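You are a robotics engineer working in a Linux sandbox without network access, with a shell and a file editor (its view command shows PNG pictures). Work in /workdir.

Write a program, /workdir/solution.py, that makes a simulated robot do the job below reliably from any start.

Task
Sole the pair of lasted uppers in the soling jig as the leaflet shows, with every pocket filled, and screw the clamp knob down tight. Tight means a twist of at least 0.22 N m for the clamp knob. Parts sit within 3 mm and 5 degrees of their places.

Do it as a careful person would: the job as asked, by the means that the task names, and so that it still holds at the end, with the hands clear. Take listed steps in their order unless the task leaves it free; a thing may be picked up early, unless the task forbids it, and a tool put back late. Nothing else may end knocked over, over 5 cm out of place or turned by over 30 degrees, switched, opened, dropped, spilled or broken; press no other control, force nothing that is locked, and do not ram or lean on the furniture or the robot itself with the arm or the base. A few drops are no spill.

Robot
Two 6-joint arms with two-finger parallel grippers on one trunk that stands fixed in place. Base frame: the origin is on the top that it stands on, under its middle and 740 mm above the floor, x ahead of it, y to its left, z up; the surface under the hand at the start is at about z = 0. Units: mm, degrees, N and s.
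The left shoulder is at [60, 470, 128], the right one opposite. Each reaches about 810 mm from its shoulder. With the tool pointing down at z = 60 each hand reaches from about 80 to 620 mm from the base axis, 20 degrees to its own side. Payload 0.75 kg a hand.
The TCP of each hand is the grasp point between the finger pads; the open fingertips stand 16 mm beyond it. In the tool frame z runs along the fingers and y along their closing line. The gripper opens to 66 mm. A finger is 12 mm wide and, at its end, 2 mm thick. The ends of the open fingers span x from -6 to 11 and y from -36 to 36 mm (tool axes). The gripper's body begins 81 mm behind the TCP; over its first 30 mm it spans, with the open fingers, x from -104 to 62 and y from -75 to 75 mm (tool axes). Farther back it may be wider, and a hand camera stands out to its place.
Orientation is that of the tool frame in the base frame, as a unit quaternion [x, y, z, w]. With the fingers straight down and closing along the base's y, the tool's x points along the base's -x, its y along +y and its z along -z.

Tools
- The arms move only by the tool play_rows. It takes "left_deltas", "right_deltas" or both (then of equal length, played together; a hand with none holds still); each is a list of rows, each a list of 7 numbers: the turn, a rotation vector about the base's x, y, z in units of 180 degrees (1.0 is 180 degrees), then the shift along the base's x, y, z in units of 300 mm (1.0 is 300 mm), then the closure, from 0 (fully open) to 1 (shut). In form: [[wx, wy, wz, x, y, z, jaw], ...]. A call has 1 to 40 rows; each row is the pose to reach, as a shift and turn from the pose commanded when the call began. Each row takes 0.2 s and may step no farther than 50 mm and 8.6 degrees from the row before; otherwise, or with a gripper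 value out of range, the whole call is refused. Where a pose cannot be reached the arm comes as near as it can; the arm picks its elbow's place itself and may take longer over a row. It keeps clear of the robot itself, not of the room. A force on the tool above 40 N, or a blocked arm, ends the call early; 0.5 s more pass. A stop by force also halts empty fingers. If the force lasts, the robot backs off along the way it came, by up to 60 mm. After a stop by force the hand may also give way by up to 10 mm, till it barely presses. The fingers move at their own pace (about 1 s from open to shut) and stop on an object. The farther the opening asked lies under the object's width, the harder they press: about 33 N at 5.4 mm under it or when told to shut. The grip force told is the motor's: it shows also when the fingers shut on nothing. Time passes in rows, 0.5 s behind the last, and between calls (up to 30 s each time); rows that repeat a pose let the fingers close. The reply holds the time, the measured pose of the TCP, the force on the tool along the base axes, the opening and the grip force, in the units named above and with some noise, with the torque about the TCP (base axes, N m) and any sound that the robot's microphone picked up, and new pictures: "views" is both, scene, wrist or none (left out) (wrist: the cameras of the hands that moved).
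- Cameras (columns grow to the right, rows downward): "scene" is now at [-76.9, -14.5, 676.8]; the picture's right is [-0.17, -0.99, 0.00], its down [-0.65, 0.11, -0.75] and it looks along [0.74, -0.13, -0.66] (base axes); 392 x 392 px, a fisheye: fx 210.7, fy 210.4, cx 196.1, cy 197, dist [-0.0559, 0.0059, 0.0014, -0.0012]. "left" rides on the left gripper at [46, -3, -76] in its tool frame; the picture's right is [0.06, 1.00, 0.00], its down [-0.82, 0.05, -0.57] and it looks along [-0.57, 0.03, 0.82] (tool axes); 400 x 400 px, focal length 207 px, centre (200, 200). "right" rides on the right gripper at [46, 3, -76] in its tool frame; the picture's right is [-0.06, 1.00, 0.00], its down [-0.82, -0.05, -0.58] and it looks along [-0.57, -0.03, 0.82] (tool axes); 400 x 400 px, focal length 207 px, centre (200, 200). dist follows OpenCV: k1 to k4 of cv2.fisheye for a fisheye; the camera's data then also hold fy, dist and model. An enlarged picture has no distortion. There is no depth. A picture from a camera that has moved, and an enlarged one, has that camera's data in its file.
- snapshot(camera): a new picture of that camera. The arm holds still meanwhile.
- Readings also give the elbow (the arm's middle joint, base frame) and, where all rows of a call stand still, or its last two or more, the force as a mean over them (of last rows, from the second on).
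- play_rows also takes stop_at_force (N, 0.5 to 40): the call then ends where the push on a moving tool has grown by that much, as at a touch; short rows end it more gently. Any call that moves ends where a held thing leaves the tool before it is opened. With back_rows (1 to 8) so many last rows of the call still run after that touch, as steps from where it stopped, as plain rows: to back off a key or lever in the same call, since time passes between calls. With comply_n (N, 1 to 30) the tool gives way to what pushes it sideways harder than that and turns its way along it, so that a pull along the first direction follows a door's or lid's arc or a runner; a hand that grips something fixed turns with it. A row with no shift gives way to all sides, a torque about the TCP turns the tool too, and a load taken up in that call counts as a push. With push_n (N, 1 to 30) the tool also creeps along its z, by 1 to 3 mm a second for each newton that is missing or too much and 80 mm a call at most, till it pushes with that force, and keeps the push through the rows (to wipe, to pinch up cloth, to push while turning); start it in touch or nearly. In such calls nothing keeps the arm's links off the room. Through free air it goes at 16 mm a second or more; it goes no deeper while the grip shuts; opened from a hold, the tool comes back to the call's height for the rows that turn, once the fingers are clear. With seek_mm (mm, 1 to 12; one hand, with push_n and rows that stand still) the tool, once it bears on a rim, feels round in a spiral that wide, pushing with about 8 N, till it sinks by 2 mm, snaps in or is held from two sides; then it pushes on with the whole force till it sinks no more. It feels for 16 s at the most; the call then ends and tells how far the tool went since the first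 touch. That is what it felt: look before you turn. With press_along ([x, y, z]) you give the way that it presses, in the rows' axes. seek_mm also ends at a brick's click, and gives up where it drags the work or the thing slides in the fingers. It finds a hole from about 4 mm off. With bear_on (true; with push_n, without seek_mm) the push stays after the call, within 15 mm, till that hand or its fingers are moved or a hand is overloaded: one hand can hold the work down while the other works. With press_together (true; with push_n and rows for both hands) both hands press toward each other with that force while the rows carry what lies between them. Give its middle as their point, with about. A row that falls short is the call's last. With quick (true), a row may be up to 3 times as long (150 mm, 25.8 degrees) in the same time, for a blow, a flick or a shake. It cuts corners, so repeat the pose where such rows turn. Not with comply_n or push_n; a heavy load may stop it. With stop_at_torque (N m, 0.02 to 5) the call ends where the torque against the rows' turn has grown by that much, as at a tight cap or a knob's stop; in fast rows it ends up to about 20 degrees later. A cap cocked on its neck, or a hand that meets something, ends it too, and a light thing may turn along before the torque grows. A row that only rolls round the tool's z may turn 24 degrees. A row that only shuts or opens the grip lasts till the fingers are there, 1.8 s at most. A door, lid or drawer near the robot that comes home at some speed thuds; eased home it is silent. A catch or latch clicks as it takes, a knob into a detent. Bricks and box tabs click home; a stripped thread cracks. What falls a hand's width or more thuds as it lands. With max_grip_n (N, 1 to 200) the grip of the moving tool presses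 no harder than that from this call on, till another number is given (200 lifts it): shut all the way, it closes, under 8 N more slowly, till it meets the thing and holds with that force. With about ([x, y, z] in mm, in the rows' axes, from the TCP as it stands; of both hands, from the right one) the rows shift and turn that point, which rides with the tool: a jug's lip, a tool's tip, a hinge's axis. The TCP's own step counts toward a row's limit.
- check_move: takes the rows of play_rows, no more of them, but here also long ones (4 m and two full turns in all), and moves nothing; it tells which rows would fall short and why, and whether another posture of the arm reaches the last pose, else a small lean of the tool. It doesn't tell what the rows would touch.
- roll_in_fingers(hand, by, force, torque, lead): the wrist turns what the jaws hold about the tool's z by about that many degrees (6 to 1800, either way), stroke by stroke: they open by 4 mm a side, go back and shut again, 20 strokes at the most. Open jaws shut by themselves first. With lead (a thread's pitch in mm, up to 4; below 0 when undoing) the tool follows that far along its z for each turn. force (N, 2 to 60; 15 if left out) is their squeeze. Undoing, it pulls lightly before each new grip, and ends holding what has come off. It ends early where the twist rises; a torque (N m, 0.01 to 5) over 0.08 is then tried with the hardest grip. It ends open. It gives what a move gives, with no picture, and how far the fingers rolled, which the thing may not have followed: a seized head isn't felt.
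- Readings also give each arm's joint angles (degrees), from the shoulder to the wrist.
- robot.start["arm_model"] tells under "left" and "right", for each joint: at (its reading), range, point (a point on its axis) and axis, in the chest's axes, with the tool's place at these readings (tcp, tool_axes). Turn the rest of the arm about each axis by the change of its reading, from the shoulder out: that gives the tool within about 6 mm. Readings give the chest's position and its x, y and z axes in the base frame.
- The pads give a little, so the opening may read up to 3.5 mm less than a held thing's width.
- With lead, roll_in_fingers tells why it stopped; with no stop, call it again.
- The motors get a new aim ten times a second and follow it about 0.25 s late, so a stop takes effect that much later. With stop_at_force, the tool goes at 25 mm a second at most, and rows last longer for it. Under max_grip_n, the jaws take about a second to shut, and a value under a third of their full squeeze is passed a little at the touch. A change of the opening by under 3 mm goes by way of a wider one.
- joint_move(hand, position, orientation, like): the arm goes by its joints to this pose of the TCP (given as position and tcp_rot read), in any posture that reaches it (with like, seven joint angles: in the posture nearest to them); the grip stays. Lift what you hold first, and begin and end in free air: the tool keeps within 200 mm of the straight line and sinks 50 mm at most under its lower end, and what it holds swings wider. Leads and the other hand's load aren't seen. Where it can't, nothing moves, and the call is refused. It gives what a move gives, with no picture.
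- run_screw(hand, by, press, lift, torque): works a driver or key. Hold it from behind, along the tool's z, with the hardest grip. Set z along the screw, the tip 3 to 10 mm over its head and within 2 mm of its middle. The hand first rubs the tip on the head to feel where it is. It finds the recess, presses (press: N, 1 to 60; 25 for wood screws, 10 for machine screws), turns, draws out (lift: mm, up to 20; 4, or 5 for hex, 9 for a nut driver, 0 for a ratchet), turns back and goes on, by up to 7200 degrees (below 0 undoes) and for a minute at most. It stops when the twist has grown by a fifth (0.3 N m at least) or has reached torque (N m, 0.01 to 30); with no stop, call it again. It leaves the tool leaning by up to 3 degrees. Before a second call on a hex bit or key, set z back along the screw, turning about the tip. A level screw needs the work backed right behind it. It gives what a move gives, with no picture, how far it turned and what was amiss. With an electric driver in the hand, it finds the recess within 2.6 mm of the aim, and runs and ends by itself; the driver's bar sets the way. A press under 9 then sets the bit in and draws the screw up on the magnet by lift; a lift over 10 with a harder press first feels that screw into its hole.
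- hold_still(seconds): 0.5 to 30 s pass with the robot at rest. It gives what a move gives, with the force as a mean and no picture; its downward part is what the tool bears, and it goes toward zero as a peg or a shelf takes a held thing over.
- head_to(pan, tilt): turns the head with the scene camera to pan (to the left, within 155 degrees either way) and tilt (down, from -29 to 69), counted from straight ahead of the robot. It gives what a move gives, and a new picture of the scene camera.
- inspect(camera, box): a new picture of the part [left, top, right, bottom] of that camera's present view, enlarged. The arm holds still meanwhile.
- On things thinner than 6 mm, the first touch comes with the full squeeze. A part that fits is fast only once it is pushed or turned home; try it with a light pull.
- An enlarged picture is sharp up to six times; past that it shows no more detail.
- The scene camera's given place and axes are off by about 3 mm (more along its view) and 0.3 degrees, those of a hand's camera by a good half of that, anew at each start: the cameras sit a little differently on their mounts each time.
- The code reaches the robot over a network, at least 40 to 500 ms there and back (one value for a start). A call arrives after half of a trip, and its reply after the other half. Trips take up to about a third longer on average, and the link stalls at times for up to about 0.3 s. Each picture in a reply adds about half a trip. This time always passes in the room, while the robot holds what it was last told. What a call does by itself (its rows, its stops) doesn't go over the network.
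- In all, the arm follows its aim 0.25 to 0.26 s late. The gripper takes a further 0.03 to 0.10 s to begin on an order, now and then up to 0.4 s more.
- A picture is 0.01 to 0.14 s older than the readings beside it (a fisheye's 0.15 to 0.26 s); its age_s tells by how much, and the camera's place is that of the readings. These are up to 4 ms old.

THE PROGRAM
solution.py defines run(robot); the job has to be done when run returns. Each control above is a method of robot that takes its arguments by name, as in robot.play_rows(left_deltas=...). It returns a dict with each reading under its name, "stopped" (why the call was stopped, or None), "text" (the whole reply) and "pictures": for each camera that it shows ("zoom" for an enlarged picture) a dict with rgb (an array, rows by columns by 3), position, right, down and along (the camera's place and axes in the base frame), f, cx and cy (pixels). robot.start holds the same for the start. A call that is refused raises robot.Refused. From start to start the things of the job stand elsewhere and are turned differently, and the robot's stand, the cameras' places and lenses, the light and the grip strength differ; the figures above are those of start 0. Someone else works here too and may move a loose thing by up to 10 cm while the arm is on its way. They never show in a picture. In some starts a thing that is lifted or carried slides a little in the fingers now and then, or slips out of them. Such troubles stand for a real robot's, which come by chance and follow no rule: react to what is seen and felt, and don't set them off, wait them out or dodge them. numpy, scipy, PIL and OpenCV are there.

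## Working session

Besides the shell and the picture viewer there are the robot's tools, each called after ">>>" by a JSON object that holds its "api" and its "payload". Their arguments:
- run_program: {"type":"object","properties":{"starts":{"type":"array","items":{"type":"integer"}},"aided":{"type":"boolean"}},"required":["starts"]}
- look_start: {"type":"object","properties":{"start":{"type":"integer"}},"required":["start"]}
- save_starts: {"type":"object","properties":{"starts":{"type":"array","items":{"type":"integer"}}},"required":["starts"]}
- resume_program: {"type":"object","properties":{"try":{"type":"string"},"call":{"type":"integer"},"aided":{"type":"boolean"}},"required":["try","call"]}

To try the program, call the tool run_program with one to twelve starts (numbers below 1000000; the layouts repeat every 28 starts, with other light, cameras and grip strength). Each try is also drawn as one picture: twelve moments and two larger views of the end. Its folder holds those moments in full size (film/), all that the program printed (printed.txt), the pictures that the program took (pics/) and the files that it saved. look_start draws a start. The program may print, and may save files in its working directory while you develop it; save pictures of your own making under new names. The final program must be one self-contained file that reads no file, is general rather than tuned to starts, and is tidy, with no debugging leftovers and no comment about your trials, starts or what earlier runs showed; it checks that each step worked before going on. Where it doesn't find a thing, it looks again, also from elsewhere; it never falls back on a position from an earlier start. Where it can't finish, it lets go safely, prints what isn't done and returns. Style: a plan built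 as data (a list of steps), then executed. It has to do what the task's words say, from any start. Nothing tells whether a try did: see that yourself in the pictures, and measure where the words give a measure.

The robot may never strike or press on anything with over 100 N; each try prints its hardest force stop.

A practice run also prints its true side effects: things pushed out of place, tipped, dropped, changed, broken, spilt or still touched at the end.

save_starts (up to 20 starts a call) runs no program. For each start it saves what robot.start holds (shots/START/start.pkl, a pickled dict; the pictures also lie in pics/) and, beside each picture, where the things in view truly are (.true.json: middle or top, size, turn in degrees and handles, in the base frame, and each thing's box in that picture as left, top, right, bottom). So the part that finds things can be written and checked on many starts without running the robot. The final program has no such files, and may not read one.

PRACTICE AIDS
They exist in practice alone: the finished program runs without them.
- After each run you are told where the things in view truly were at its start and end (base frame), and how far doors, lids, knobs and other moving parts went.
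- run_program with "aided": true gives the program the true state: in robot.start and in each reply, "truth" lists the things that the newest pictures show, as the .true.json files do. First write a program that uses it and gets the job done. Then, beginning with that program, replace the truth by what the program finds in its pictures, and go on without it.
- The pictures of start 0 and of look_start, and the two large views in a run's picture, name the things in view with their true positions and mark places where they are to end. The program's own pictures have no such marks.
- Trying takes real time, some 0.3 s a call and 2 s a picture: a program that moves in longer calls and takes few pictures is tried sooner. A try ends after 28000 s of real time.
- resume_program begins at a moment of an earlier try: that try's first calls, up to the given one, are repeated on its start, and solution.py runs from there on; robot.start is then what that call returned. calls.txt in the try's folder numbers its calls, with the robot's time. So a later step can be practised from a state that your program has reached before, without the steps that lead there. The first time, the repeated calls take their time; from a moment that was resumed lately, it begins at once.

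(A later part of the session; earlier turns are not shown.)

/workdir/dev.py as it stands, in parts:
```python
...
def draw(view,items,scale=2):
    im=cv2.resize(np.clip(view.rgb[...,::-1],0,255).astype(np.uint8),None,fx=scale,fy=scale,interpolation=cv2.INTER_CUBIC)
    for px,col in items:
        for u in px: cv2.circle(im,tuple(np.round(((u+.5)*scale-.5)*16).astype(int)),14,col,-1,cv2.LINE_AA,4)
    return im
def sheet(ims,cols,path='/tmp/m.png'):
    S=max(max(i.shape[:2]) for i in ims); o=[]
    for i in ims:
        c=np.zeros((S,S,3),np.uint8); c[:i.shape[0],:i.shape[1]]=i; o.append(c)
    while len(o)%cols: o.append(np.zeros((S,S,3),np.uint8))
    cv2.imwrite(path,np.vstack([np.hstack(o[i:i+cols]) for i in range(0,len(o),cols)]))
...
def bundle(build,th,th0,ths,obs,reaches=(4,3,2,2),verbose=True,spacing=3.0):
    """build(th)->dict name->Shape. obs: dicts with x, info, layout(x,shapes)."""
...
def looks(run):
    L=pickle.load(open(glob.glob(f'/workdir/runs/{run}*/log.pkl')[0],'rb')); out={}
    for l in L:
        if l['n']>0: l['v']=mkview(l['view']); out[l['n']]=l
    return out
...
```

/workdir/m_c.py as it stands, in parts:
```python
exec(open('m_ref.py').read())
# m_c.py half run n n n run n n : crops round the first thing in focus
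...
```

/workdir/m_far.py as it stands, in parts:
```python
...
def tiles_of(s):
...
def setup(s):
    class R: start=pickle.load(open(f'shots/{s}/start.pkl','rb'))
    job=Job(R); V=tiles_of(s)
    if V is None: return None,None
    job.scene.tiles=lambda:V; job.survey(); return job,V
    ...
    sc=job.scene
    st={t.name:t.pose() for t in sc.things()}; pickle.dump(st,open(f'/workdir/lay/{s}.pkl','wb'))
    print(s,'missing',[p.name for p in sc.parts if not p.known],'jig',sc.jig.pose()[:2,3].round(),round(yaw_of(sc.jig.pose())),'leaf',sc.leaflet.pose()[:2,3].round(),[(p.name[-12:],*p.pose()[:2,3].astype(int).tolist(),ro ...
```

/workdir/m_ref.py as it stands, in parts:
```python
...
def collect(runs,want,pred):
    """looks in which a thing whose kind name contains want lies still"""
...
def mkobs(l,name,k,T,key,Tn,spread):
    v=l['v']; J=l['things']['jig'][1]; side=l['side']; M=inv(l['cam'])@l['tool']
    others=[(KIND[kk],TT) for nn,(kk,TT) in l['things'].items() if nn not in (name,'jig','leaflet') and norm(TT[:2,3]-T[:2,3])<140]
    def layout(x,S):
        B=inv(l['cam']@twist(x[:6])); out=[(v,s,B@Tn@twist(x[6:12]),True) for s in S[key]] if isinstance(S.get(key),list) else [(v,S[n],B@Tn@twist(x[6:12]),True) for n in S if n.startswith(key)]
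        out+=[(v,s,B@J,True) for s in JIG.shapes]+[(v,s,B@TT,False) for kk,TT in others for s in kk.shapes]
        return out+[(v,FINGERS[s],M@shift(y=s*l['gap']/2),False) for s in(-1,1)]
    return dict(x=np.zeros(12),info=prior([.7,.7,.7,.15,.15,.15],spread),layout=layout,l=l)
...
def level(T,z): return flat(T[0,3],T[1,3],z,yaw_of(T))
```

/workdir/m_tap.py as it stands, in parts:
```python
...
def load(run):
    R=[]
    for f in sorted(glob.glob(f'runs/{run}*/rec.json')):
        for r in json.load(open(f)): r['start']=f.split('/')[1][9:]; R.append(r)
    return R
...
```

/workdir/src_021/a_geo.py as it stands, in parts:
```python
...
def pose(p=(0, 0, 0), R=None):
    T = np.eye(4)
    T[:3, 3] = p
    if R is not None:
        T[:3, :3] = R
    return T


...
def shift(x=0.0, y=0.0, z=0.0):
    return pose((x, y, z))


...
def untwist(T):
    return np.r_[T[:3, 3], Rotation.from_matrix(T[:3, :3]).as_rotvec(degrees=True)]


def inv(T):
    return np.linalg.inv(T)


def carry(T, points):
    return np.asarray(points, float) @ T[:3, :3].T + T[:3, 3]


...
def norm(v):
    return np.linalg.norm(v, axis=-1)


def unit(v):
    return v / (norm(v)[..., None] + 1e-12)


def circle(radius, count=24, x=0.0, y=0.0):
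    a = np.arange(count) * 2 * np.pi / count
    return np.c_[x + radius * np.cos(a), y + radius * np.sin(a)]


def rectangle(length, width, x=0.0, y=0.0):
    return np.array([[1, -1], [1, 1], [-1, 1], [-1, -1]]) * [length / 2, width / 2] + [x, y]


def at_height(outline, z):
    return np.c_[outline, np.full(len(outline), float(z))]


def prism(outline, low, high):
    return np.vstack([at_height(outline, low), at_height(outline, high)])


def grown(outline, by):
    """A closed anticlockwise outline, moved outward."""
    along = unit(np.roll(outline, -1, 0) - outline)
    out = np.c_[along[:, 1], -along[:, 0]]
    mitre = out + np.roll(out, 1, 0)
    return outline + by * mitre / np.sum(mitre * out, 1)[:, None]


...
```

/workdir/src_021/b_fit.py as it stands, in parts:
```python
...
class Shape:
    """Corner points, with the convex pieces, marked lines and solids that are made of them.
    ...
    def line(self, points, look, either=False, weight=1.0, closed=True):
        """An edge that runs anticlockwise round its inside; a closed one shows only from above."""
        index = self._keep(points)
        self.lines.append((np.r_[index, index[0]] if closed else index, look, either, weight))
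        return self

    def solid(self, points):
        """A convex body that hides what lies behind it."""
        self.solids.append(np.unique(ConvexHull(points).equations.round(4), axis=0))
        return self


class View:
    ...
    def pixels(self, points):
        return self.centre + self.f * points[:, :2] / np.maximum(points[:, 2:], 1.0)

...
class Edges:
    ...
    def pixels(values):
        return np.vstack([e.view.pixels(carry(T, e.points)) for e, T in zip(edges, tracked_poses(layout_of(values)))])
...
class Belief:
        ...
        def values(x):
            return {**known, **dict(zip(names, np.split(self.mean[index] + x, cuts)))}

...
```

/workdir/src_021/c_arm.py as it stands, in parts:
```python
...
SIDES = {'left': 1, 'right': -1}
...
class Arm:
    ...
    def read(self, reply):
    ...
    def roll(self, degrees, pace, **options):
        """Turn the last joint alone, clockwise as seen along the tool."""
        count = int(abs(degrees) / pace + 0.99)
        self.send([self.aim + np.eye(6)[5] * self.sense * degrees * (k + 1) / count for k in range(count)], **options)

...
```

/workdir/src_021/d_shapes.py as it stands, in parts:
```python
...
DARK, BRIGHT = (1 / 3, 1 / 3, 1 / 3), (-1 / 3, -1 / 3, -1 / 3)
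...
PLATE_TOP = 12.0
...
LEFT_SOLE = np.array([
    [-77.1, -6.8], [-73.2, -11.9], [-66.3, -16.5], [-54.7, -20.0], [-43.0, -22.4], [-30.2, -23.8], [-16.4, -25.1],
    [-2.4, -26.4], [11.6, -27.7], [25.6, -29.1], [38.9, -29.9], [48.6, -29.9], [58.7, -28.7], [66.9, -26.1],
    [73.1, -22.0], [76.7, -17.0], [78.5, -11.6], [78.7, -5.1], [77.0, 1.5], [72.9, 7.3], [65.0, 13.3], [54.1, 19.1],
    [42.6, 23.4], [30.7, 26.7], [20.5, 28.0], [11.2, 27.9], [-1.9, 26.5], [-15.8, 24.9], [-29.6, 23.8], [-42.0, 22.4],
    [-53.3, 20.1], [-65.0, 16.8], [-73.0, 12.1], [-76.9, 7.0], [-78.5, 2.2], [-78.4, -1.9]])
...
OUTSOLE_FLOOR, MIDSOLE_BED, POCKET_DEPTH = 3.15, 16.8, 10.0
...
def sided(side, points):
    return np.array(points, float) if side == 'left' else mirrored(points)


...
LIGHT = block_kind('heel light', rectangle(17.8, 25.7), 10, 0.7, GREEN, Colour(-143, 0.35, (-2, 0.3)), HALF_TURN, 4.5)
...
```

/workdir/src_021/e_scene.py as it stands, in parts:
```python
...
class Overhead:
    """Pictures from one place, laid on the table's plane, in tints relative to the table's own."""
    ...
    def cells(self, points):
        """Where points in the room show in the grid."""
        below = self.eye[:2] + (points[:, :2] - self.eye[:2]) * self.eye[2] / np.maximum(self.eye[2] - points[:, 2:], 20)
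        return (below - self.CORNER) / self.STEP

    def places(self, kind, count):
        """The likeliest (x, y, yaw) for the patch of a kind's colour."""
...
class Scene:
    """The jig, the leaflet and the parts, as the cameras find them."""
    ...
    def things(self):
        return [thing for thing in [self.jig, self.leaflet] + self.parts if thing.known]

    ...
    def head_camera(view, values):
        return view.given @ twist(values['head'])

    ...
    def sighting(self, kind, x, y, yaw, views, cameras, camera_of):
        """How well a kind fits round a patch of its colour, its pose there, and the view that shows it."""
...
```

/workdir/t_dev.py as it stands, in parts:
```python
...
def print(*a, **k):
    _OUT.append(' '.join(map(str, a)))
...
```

View /tmp/m.png

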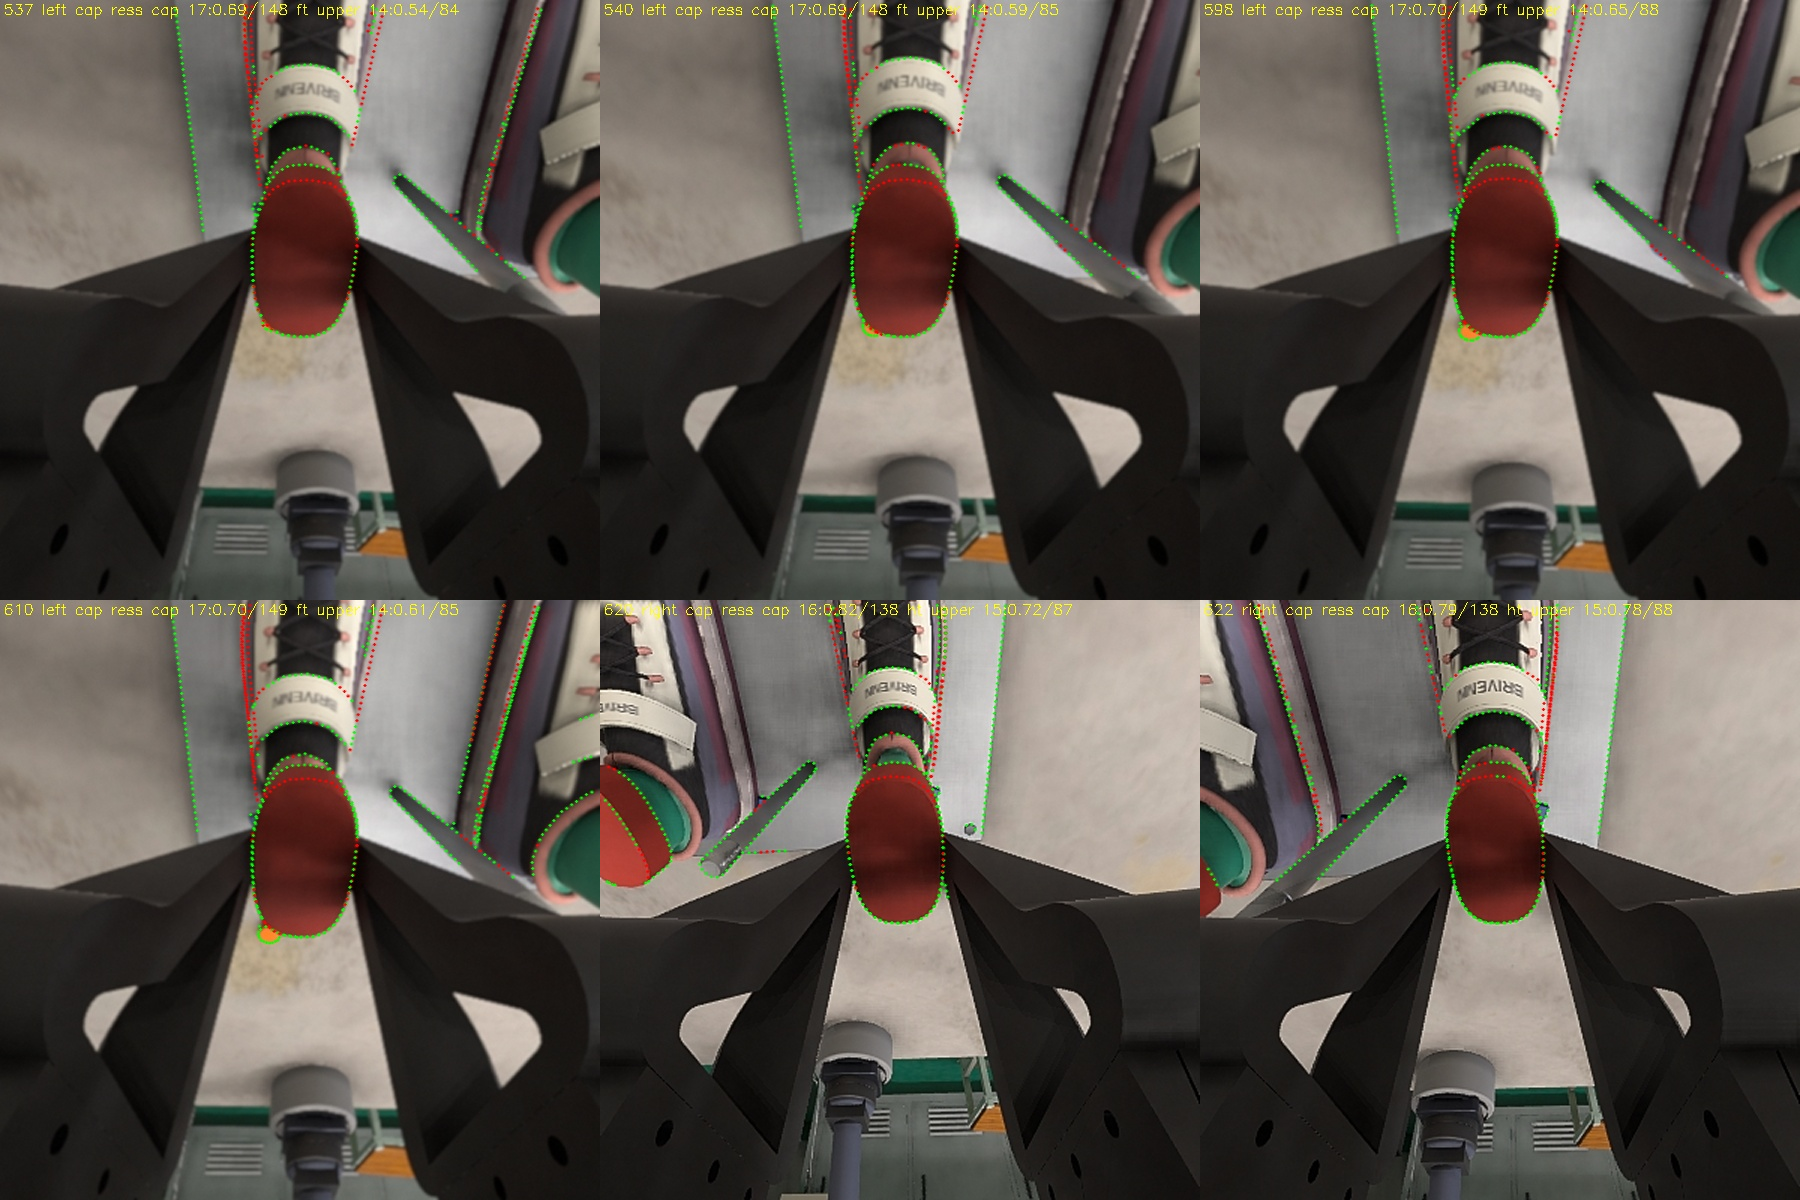

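```bash
cd /workdir; cat m_plan.py; (python m_far.py 0 1 2 3 4 5 6 7 8 > /tmp/a.txt &  python m_far.py 9 10 11 12 13 14 15 16 17 18 > /tmp/b.txt; wait); cat /tmp/a.txt /tmp/b.txt
```

```text
exec(open('m_sur.py').read().split("if __name__")[0])
import os
for s in map(int,sys.argv[1:]):
    class R: start=pickle.load(open(f'shots/{s}/start.pkl','rb'))
    job=Job(R); V=[View(p) for p in pickle.load(open(f'runs/012_start{s}/log.pkl','rb'))['pics']]
    job.scene.tiles=lambda:V; job.survey(); print('start',s,[p.name for p in job.scene.parts if not p.known])
    for step in PLAN:
        t0=time.time()
        try:
          while 1:
            part,c,spot=job.choose(step); T=part.pose()@turn('z',c.pick_turn)@c.grasp.tool; g=job.scene.ground(part); P=hand_points(c.grasp.width+5)
            W=(spot if spot is not None else shift(z=job.standoff(step))@job.placed[step.base].pose()@step.seat)@turn('z',c.place_turn)@c.grasp.tool
            print(f'  {step.name:17s} {c.arm.side:5s} cost {c.cost:4.1f} lean {np.degrees(np.arccos(-T[2,2])):2.0f} w {c.grasp.width:.0f} room {g.room(carry(T,P))},{g.room(carry(W,P))} slack {c.arm.slack(c.arm.solve(T)):.0f},{c.arm.slack(c.arm.solve(W)):.0f}',T[:2,3].round(),'' if spot is None else f'RELAY {spot[:2,3]}',f'{time.time()-t0:.1f}s')
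            if spot is None: break
            part.put(spot,lying(1,1))
        except Trouble as e: print('  ',step.name,'TROUBLE',e); part=[p for p in job.scene.loose(step.kind)][0]
        part.put(step.seat,lying(1,1),job.placed[step.base]); part.done=True; job.placed[step.name]=part
0 missing [] jig [358.  34.] 0 leaf [498. 105.] [('press bar 18', 570, -222, 21)]
1 missing ['arch shank 5'] jig [410. -20.] 0 leaf [545. -49.] [('shion pad 13', 502, 116, -1)]
2 missing [] jig [409. -17.] 0 leaf [547. -18.] [('ht midsole 3', 618, -342, -137)]
3 missing [] jig [418. -13.] 0 leaf [556. -13.] [('shion pad 10', 607, -439, 1), ('press bar 18', 665, -323, 90)]
4 missing [] jig [358.  31.] 0 leaf [497.  38.] [('press bar 18', 603, -275, 90)]
5 missing [] jig [407. -21.] 0 leaf [533. -31.] []
6 missing [] jig [408. -22.] 0 leaf [546. -24.] [('press bar 18', 623, -309, 165)]
7 missing ['heel light 7'] jig [354.  32.] 0 leaf [489.  51.] [('press bar 18', 569, -213, 9)]
8 missing [] jig [407. -18.] 0 leaf [545. -15.] [('press bar 18', 612, -329, 108)]
9 missing [] jig [407. -21.] 0 leaf [546. -20.] [('arch shank 5', 611, 299, 15), ('ushion pad 9', 580, 253, 2), ('press bar 18', 607, -371, 75)]
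10 missing [] jig [304. -17.] 0 leaf [447. -15.] []
11 missing [] jig [360. -68.] 0 leaf [498. -67.] []
12 missing [] jig [416. -21.] 0 leaf [559.  -8.] []
13 missing [] jig [411. -24.] 0 leaf [546. -39.] [('ht outsole 1', 629, -357, 112), ('eft upper 14', 608, 374, 89)]
14 missing [] jig [407. -22.] 0 leaf [543. -15.] [('press bar 18', 625, -344, -5)]
15 missing [] jig [408. -19.] 0 leaf [541. -43.] [('press bar 18', 622, -418, -5)]
16 missing [] jig [361.  33.] 0 leaf [497.   8.] [('press bar 18', 594, -323, 112)]
17 missing [] jig [361.  33.] 0 leaf [498.  42.] [('ght upper 15', 580, -301, -17)]
18 missing [] jig [412. -17.] 0 leaf [552. -16.] [('eft upper 14', 630, 431, 37)]
```

```bash
cd /workdir; cat > m_wall.py <<'EOF'
exec(open('m_far.py').read().split("if __name__")[0])
ims=[]
for s in map(int,sys.argv[1:]):
    V=tiles_of(s); st=pickle.load(open(f'lay/{s}.pkl','rb')); jx=st['jig'][0,3]
    for v in (V[3],V[5]):
        it=[]
        for k,dx in enumerate((300,340,380)):
            P=np.c_[np.full(60,jx+dx),np.linspace(-750,750,60),np.zeros(60)]; it.append((v.pixels(carry(inv(v.given),P)),[(0,255,0),(0,255,255),(0,0,255)][k]))
        im=draw(v,it,600/v.size[0]); cv2.putText(im,f'{s} jig {jx:.0f}',(3,16),0,.6,(0,255,255)); ims.append(im)
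sheet(ims,3)
EOF
python m_wall.py 1 4 10
```

```text
(no output)
```

View /tmp/m.png

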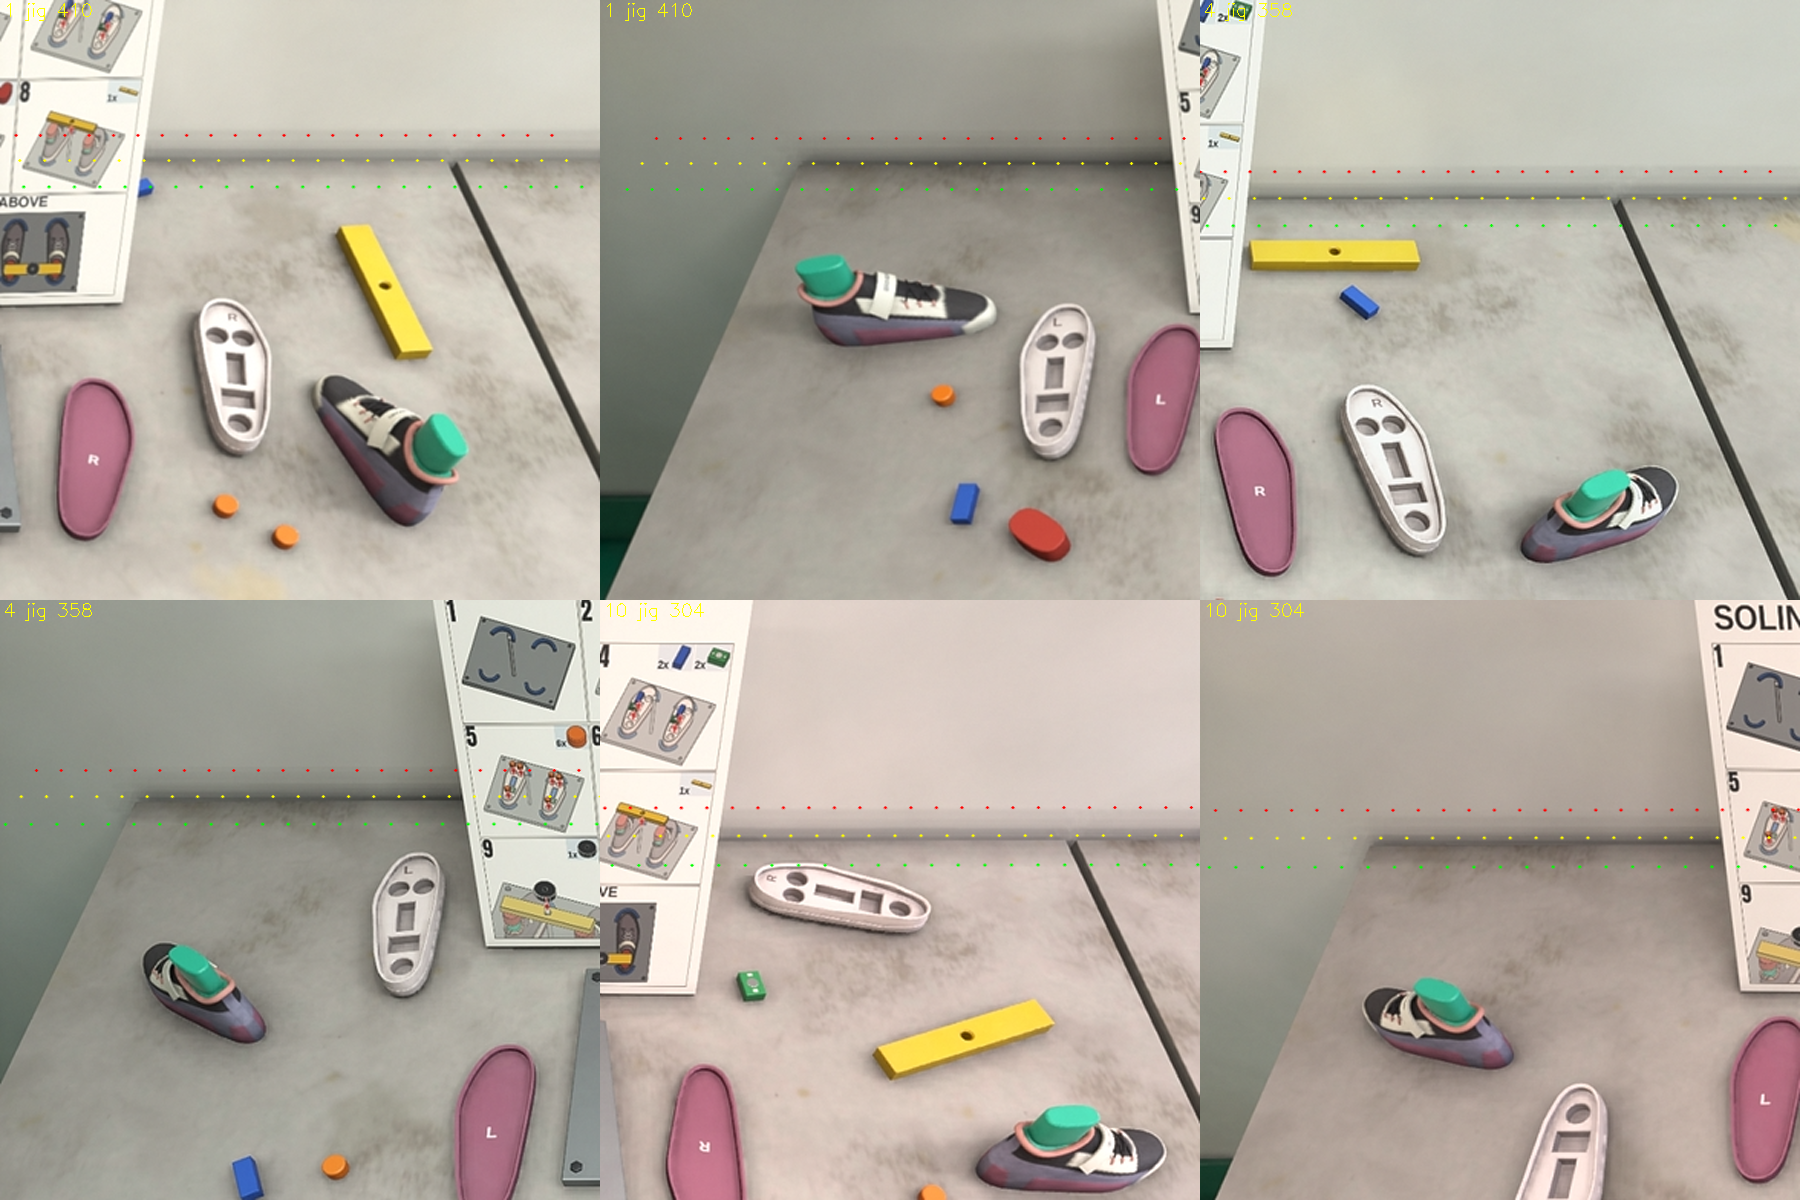

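```bash
cd /workdir; cat > m_leaf2.py <<'EOF'
exec(open('m_ref.py').read())
C=[]
for f in sorted(glob.glob('runs/0[12]*/log.pkl')):
    r=f.split('/')[1]
    if int(r[:3]) not in (17,18,21): continue
    for n,l in looks(r).items():
        Lf=l['things']['leaflet'][1]; e=carry(inv(Lf),l['cam'][:3,3])
        if e[0]-0.53*e[2]>-70 and abs(e[1])>215:
            p=carry(inv(l['cam'])@Lf,[[90,np.sign(e[1])*190,20]]); u=l['v'].pixels(p)[0]
            if p[0,2]>30 and np.all(np.abs(u-200)<190) and u[1]<330: C.append((e[0]-0.53*e[2],r,n,l['view']['rgb'].copy(),e))
C.sort(key=lambda c:-c[0]); ims=[];last=None
for c in C:
    if last is not None and abs(c[0]-last)<1: continue
    last=c[0]; im=cv2.resize(c[3][...,::-1],(500,500)); cv2.putText(im,f'{c[1]} {c[2]} {c[4].round()}',(3,16),0,.5,(0,255,255)); ims.append(im)
print(len(ims)); sheet(ims[:8],4)
EOF
python m_leaf2.py; python - <<'EOF'
import json,glob
for f in sorted(glob.glob('/workdir/shots/1/pics/*.true.json')):
    d=json.load(open(f)); 
    for t in (d if isinstance(d,list) else d.get('things',[])):
        if 'leaf' in t['name'] or 'shank' in t['name']: print(f[-22:],t)
EOF
```

```text
8
ics/000_left.true.json {'name': 'arch shank', 'centre': [328.0, 321.0, 5.0], 'size': [34.0, 14.0, 10.0], 'yaw': 180.0, 'tilt': 0, 'foot_top_z': [0.0, 10.0], 'box': [301, 130, 317, 150]}
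ics/000_left.true.json {'name': 'arch shank', 'centre': [695.0, -295.0, 5.0], 'size': [34.0, 14.0, 10.0], 'yaw': -70.0, 'tilt': 0, 'foot_top_z': [0.0, 10.0]}
cs/000_right.true.json {'name': 'arch shank', 'centre': [328.0, 321.0, 5.0], 'size': [34.0, 14.0, 10.0], 'yaw': 180.0, 'tilt': 0, 'foot_top_z': [0.0, 10.0]}
cs/000_right.true.json {'name': 'arch shank', 'centre': [695.0, -295.0, 5.0], 'size': [34.0, 14.0, 10.0], 'yaw': -70.0, 'tilt': 0, 'foot_top_z': [0.0, 10.0], 'box': [139, 249, 146, 256]}
cs/000_scene.true.json {'name': 'arch shank', 'centre': [328.0, 321.0, 5.0], 'size': [34.0, 14.0, 10.0], 'yaw': 180.0, 'tilt': 0, 'foot_top_z': [0.0, 10.0]}
cs/000_scene.true.json {'name': 'arch shank', 'centre': [695.0, -295.0, 5.0], 'size': [34.0, 14.0, 10.0], 'yaw': -70.0, 'tilt': 0, 'foot_top_z': [0.0, 10.0]}
```

View /tmp/m.png

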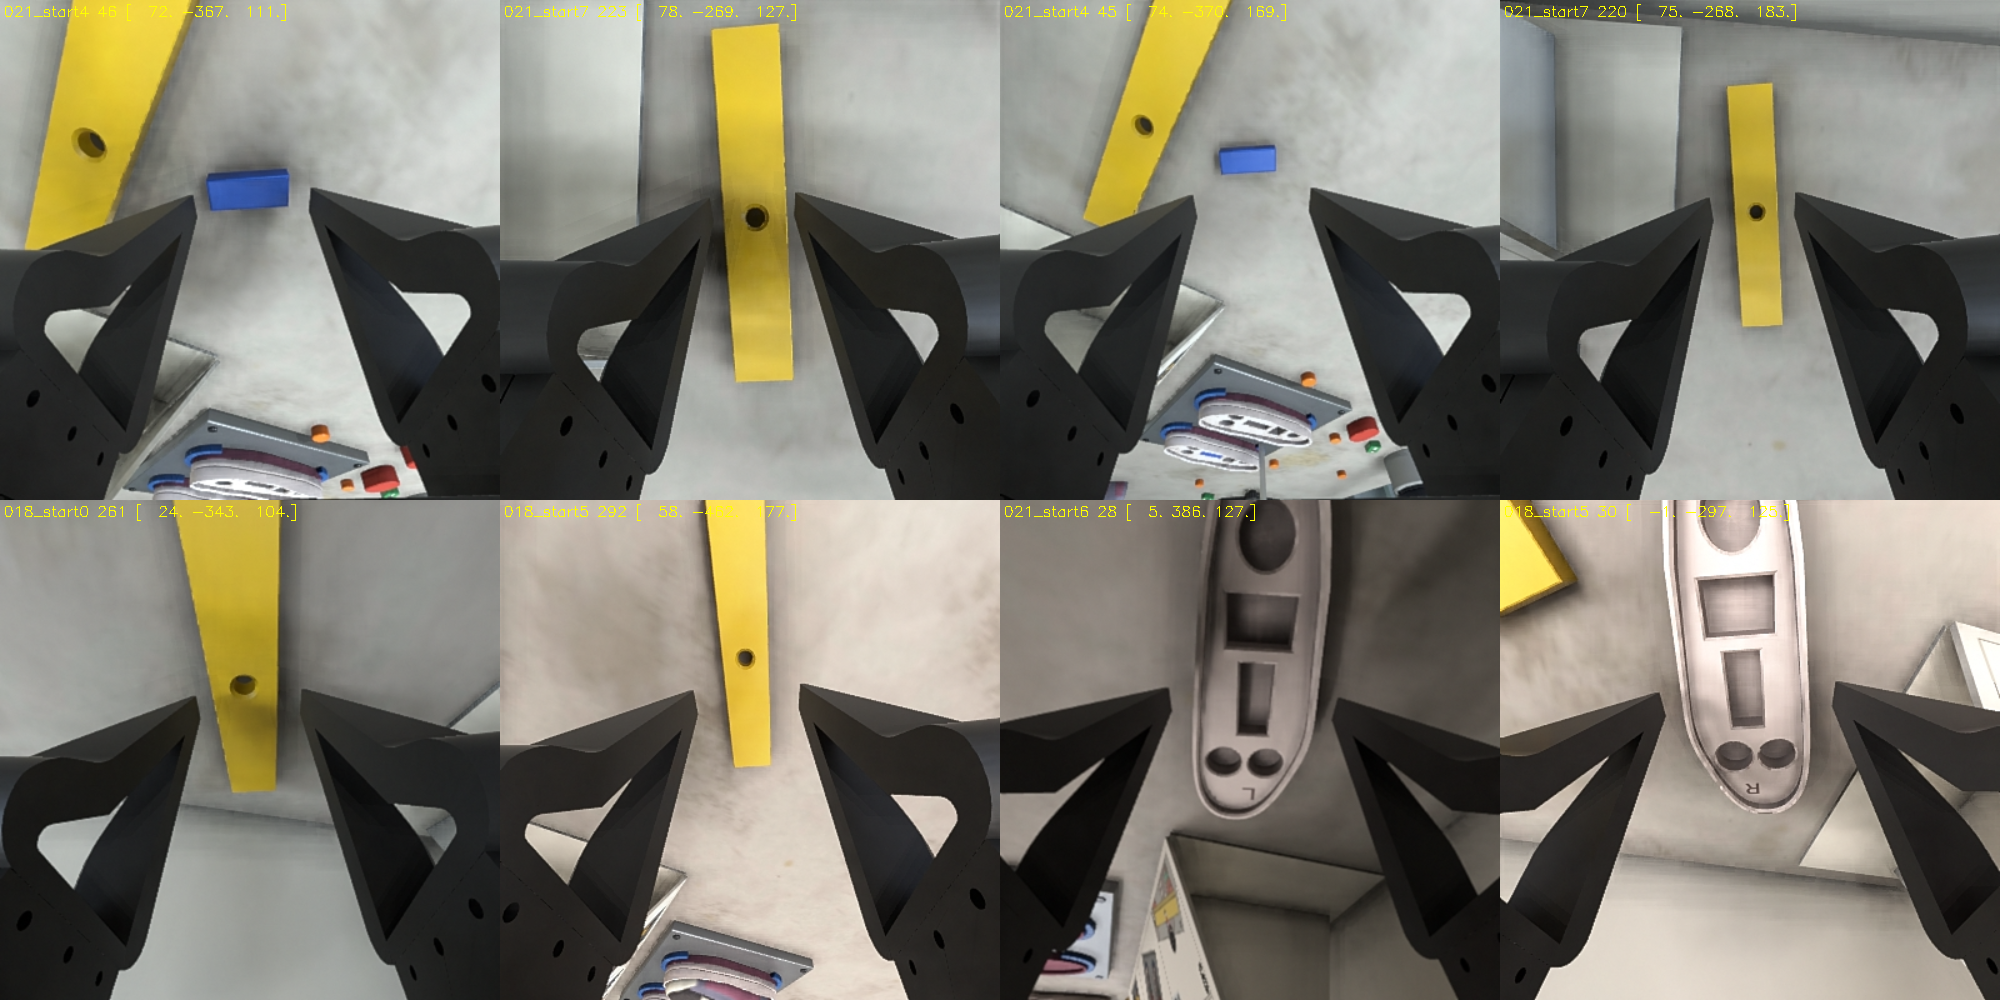

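```bash
cd /workdir; cat > m_mid.py <<'EOF'
exec(open('m_ref.py').read())
N=len(LEFT_SOLE)
al=unit(np.roll(LEFT_SOLE,-1,0)-np.roll(LEFT_SOLE,1,0)); NRM=np.c_[al[:,1],-al[:,0]]
t3=pickle.load(open('model_outsole3.pkl','rb')); NEW=LEFT_SOLE+NRM*t3[:N,None]
P=dict(d=(np.zeros(N),0.08),r=([-53.95,0,40.17,8.16,40.17,-14.11,9.6,16.35],1),l=([19.2,27.05,-28.1,0],1),s=([35.3,15.35,4.8,0],1),i=([-2.66,21],1),o=([-.1,22.85],1))
th0=np.concatenate([np.ravel(v[0]) for v in P.values()]).astype(float); ths=np.concatenate([np.broadcast_to(np.ravel(v[1]),np.size(v[0])) for v in P.values()]).astype(float)
def unpack(th):
    out={};i=0
    for k,v in P.items(): n=np.size(v[0]); out[k]=th[i:i+n].reshape(np.shape(v[0])); i+=n
    return out
def build(th):
    p=unpack(th); O_=NEW+NRM*p['d'][:,None]; out={}
    for side in SIDES:
        e=lambda m,z,O=O_: at_height(sided(side,grown(O,m)),z); s=Shape(-.3); r=p['r']
        for pk in [circle(r[6],20,*c) for c in r[:6].reshape(3,2)]+[rectangle(*p['l']),rectangle(*p['s'])]: s.line(at_height(sided(side,pk),r[7]),DARK)
        s.line(e(*p['i']),DARK,weight=.3).line(e(*p['o']),BRIGHT,weight=.4).solid(prism(e(.9,0)[:,:2],-1,14.3)); out[side]=s
    return out
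if __name__=='__main__':
    obs=[]; seen=set()
    runs=[f'021_start{s}' for s in (1,2,3,4,6,7,8,9,12)]+['018_start0','018_start5','018_start17','018_start11']
    for l,name,k,T in collect(runs,'midsole',lambda l,n,T:'midsole' in l['step'] or l['step']=='left arch shank'):
        key=(l['view']['rgb'][::50,::50].tobytes(),name); side='left' if 'left' in k else 'right'
        if key in seen: continue
        seen.add(key); J=l['things']['jig'][1]; seat=J@shift(2.4,62*SIDES[side],PLATE_TOP+OUTSOLE_FLOOR); m=untwist(inv(seat)@T)
        if abs(l['gap']-56)<3 and name in l['focus'] and norm(l['tool'][:3,3]-T[:3,3])<50: continue
        if norm(m[:3])<3: o=mkobs(l,name,k,T,side,seat,[1.5,1.5,1.5,.05,.05,.6]); o['kind']='seat'+side
        elif abs(T[2,3])<1: o=mkobs(l,name,k,T,side,level(T,0),[2,2,.1,.05,.05,2]); o['kind']='table'
        else: continue
        o['side']=side; obs.append(o)
    K=('seatleft','seatright','table'); print({k:sum(o['kind']==k for o in obs) for k in K})
    th,sd=bundle(build,th0,th0,ths,obs,(4,3,2,2))
    for k,v in unpack(th).items(): print(k,np.round(v,2).tolist(), unpack(sd)[k].max().round(2))
    for k in K: X=np.array([o['x'] for o in obs if o['kind']==k]); print(k,X.mean(0),X.std(0),np.mean([o['score'] for o in obs if o['kind']==k]))
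    print(np.round(NEW+NRM*unpack(th)['d'][:,None],1).tolist())
EOF
python m_mid.py
cat > m_miss.py <<'EOF'
exec(open('m_far.py').read().split("if __name__")[0])
job,V=setup(7); sc=job.scene; cams=[sc.head_camera(v,job.belief) for v in V]
screens=[carry(t.pose(),np.vstack([s.points for s in t.kind.shapes])) for t in sc.things() if t.kind.height>50 and t is not sc.jig]
o=Overhead(V,cams,screens); print(o.places(LIGHT,4))
i,j=o.cells(np.array([[328,524,10.]]))[0].astype(int); w=np.s_[i-7:i+8,j-7:j+8]
np.set_printoptions(precision=1); print(o.hue[w].round()); print(o.saturation[w]); 
for x,y,yaw in o.places(LIGHT,4): print(sc.sighting(LIGHT,x,y,yaw,V,cams,sc.head_camera)[0])
EOF
python m_miss.py
```

```text
{'seatleft': 93, 'seatright': 29, 'table': 50}
reach 4 rms 0.43 score 0.798 step 0.95
reach 3 rms 0.394 score 0.775 step 0.12
reach 2 rms 0.39 score 0.777 step 0.04
reach 2 rms 0.39 score 0.777 step 0.02
d [0.08, -0.17, -0.23, 0.07, 0.05, 0.02, 0.03, 0.02, 0.05, 0.03, 0.05, 0.08, -0.03, -0.29, -0.19, -0.03, 0.16, 0.33, 0.28, 0.09, -0.15, -0.24, -0.24, -0.09, -0.03, -0.23, -0.17, 0.03, 0.1, 0.19, 0.05, -0.15, 0.02, 0.15, 0.19, 0.18] 0.06
r [-53.06, -0.16, 40.18, 7.94, 40.11, -13.91, 9.48, 17.34] 0.12
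l [18.87, 26.8, -27.41, -0.2] 0.04
s [35.0, 15.32, 5.03, -0.11] 0.04
i [-2.69, 21.19] 0.12
o [-0.51, 23.92] 0.11
seatleft [-0.08  0.05  0.11  0.01  0.02 -0.   -0.08 -0.61 -0.32  0.   -0.   -0.07] [0.3  0.4  0.23 0.07 0.07 0.06 0.82 0.9  0.82 0.   0.01 0.24] 0.7464988177845855
seatright [ 0.09  0.05  0.1   0.02 -0.02 -0.03 -0.15  0.77 -0.45  0.   -0.   -0.01] [0.21 0.2  0.2  0.09 0.05 0.05 0.79 0.53 0.44 0.   0.01 0.21] 0.7446435731415584
table [ 0.02 -0.03  0.2   0.02  0.    0.   -0.48  0.05  0.   -0.    0.    0.02] [0.11 0.2  0.28 0.06 0.04 0.02 0.44 0.23 0.01 0.   0.01 0.1 ] 0.8582767952973712
[[-77.0, -6.7], [-73.0, -11.7], [-66.2, -16.4], [-54.7, -19.9], [-43.0, -22.2], [-30.2, -23.6], [-16.4, -25.1], [-2.4, -26.6], [11.6, -28.0], [25.6, -29.2], [38.9, -30.0], [48.6, -30.2], [58.8, -29.0], [66.8, -25.9], [72.9, -21.8], [76.7, -17.0], [78.6, -11.6], [78.9, -5.1], [77.2, 1.6], [73.1, 7.5], [65.2, 13.5], [54.1, 19.1], [42.6, 23.3], [30.7, 26.8], [20.5, 28.1], [11.2, 27.7], [-1.9, 26.4], [-15.8, 25.0], [-29.6, 23.5], [-42.0, 22.1], [-53.2, 19.7], [-64.9, 16.6], [-72.7, 11.8], [-76.7, 6.9], [-78.4, 2.2], [-78.4, -1.9]]
[(np.float64(325.43965847053636), np.float64(519.8647189162183), 84), (np.float64(356.9463128272309), np.float64(-380.0440961468684), 24), (np.float64(347.10048334076384), np.float64(-362.32160307122774), 24), (np.float64(305.7479994976023), np.float64(517.8955530189248), 108)]
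[[-154. -154. -157. -156. -154. -151. -149. -149. -149. -148. -144. -143. -154. -147. -115.]
 [-156. -155. -157. -156. -155. -154. -153. -151. -150. -150. -151. -149. -146. -149. -134.]
 [-154. -155. -157. -157. -155. -154. -153. -150. -151. -149. -151. -152. -151. -148. -149.]
 [-153. -156. -157. -156. -155. -154. -153. -152. -154. -154. -149. -153. -151. -149. -156.]
 [-155. -157. -157. -156. -154. -153. -153. -152. -149. -147. -150. -153. -152. -149. -156.]
 [-155. -157. -157. -156. -154. -153. -153. -153. -152. -151. -152. -153. -151. -149. -148.]
 [-155. -157. -157. -156. -155. -154. -158. -158. -160. -155. -152. -152. -150. -150. -151.]
 [-155. -156. -156. -156. -155. -155. -159. -164. -174. -165. -153. -152. -150. -154. -154.]
 [-156. -156. -157. -156. -154. -153. -155. -167. -164. -159. -153. -152. -150. -158.  142.]
 [-156. -157. -157. -156. -154. -153. -152. -155. -155. -153. -153. -152. -151. -162.  172.]
 [-156. -157. -157. -155. -153. -152. -150. -149. -151. -152. -153. -151. -151. -156.  174.]
 [-152. -155. -156. -155. -154. -151. -150. -146. -149. -152. -153. -151. -153. -145.  143.]
 [-154. -151. -154. -154. -153. -151. -150. -152. -148. -152. -152. -150. -153. -164.  149.]
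 [-146. -150. -150. -150. -150. -150. -147. -143. -146. -151. -152. -150. -158. -164.  142.]
 [ -80. -105. -143. -147. -149. -150. -150. -148. -148. -148. -149. -151. -161.  148. -166.]]
[[0.2 0.7 0.9 0.9 0.8 0.8 0.9 0.8 0.8 0.7 0.6 0.3 0.1 0.  0. ]
 [0.3 0.8 0.9 1.  1.  0.8 0.8 0.8 0.8 0.8 0.8 0.8 0.5 0.1 0. ]
 [0.4 0.8 1.  1.1 1.  0.9 1.  0.9 0.4 0.5 0.8 0.8 0.6 0.3 0.1]
 [0.5 0.9 1.  1.1 0.9 1.  1.  0.8 0.2 0.2 0.6 1.  0.9 0.4 0.1]
 [0.7 0.9 1.  1.1 0.9 1.  1.  0.9 0.7 0.6 0.9 1.  0.8 0.3 0.1]
 [0.8 1.  1.  1.1 0.9 0.9 0.6 0.5 0.4 0.6 0.9 1.  0.7 0.2 0. ]
 [0.8 1.  1.  0.9 0.9 0.6 0.3 0.2 0.2 0.2 0.6 0.9 0.7 0.2 0. ]
 [0.9 0.9 1.1 0.9 1.  0.6 0.2 0.1 0.1 0.1 0.4 0.8 0.5 0.1 0. ]
 [0.9 1.  1.  1.  1.  0.7 0.3 0.1 0.1 0.2 0.5 0.7 0.4 0.1 0. ]
 [0.9 1.  1.  0.9 1.  0.9 0.5 0.2 0.2 0.3 0.6 0.7 0.3 0.1 0. ]
 [0.9 1.  1.  0.9 1.1 1.  1.  0.7 0.6 0.7 0.8 0.7 0.2 0.  0. ]
 [0.5 0.9 1.  0.9 1.1 1.  0.4 0.4 0.7 0.9 0.9 0.6 0.2 0.  0. ]
 [0.1 0.4 0.7 0.8 0.9 0.9 0.3 0.2 0.4 1.  0.9 0.5 0.1 0.  0. ]
 [0.  0.1 0.2 0.4 0.5 0.6 0.6 0.5 0.6 0.9 0.9 0.4 0.1 0.  0. ]
 [0.  0.  0.  0.1 0.1 0.1 0.2 0.2 0.3 0.4 0.5 0.2 0.1 0.  0. ]]
0.9151536011204868
0.9248005647071308
0.9245631140526566
0.8776979460297554
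```

```bash
cd /workdir; cat > m_miss.py <<'EOF'
exec(open('m_far.py').read().split("if __name__")[0])
old=Scene.sighting
def sg(self,kind,x,y,yaw,*a):
    r=old(self,kind,x,y,yaw,*a)
    if kind is LIGHT or norm(r[1][:2,3]-[328,524])<60: print(kind.name,round(x),round(y),round(r[0],2),r[1][:2,3].round())
    return r
Scene.sighting=sg
job,V=setup(7)
print([(p.name,p.pose()[:2,3].round().tolist()) for p in job.scene.parts if p.known])
EOF
python m_miss.py
```

```text
heel light 357 -382 0.93 [ 358. -381.]
heel light 323 522 0.49 [331. 523.]
heel light 347 -364 0.93 [ 358. -381.]
heel light 325 502 0.27 [330. 510.]
[('left outsole 0', [322.0, 241.0]), ('right outsole 1', [362.0, -193.0]), ('left midsole 2', [390.0, 329.0]), ('right midsole 3', [384.0, -277.0]), ('arch shank 4', [126.0, 191.0]), ('arch shank 5', [494.0, -385.0]), ('heel light 6', [360.0, -382.0]), ('cushion pad 8', [279.0, 349.0]), ('cushion pad 9', [319.0, -117.0]), ('cushion pad 10', [197.0, -24.0]), ('cushion pad 11', [253.0, -255.0]), ('cushion pad 12', [130.0, -212.0]), ('cushion pad 13', [205.0, 108.0]), ('lasted left upper 14', [490.0, 433.0]), ('lasted right upper 15', [201.0, -412.0]), ('press cap 16', [216.0, -170.0]), ('press cap 17', [142.0, 305.0]), ('press bar 18', [569.0, -213.0]), ('clamp knob 19', [166.0, -80.0])]
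```

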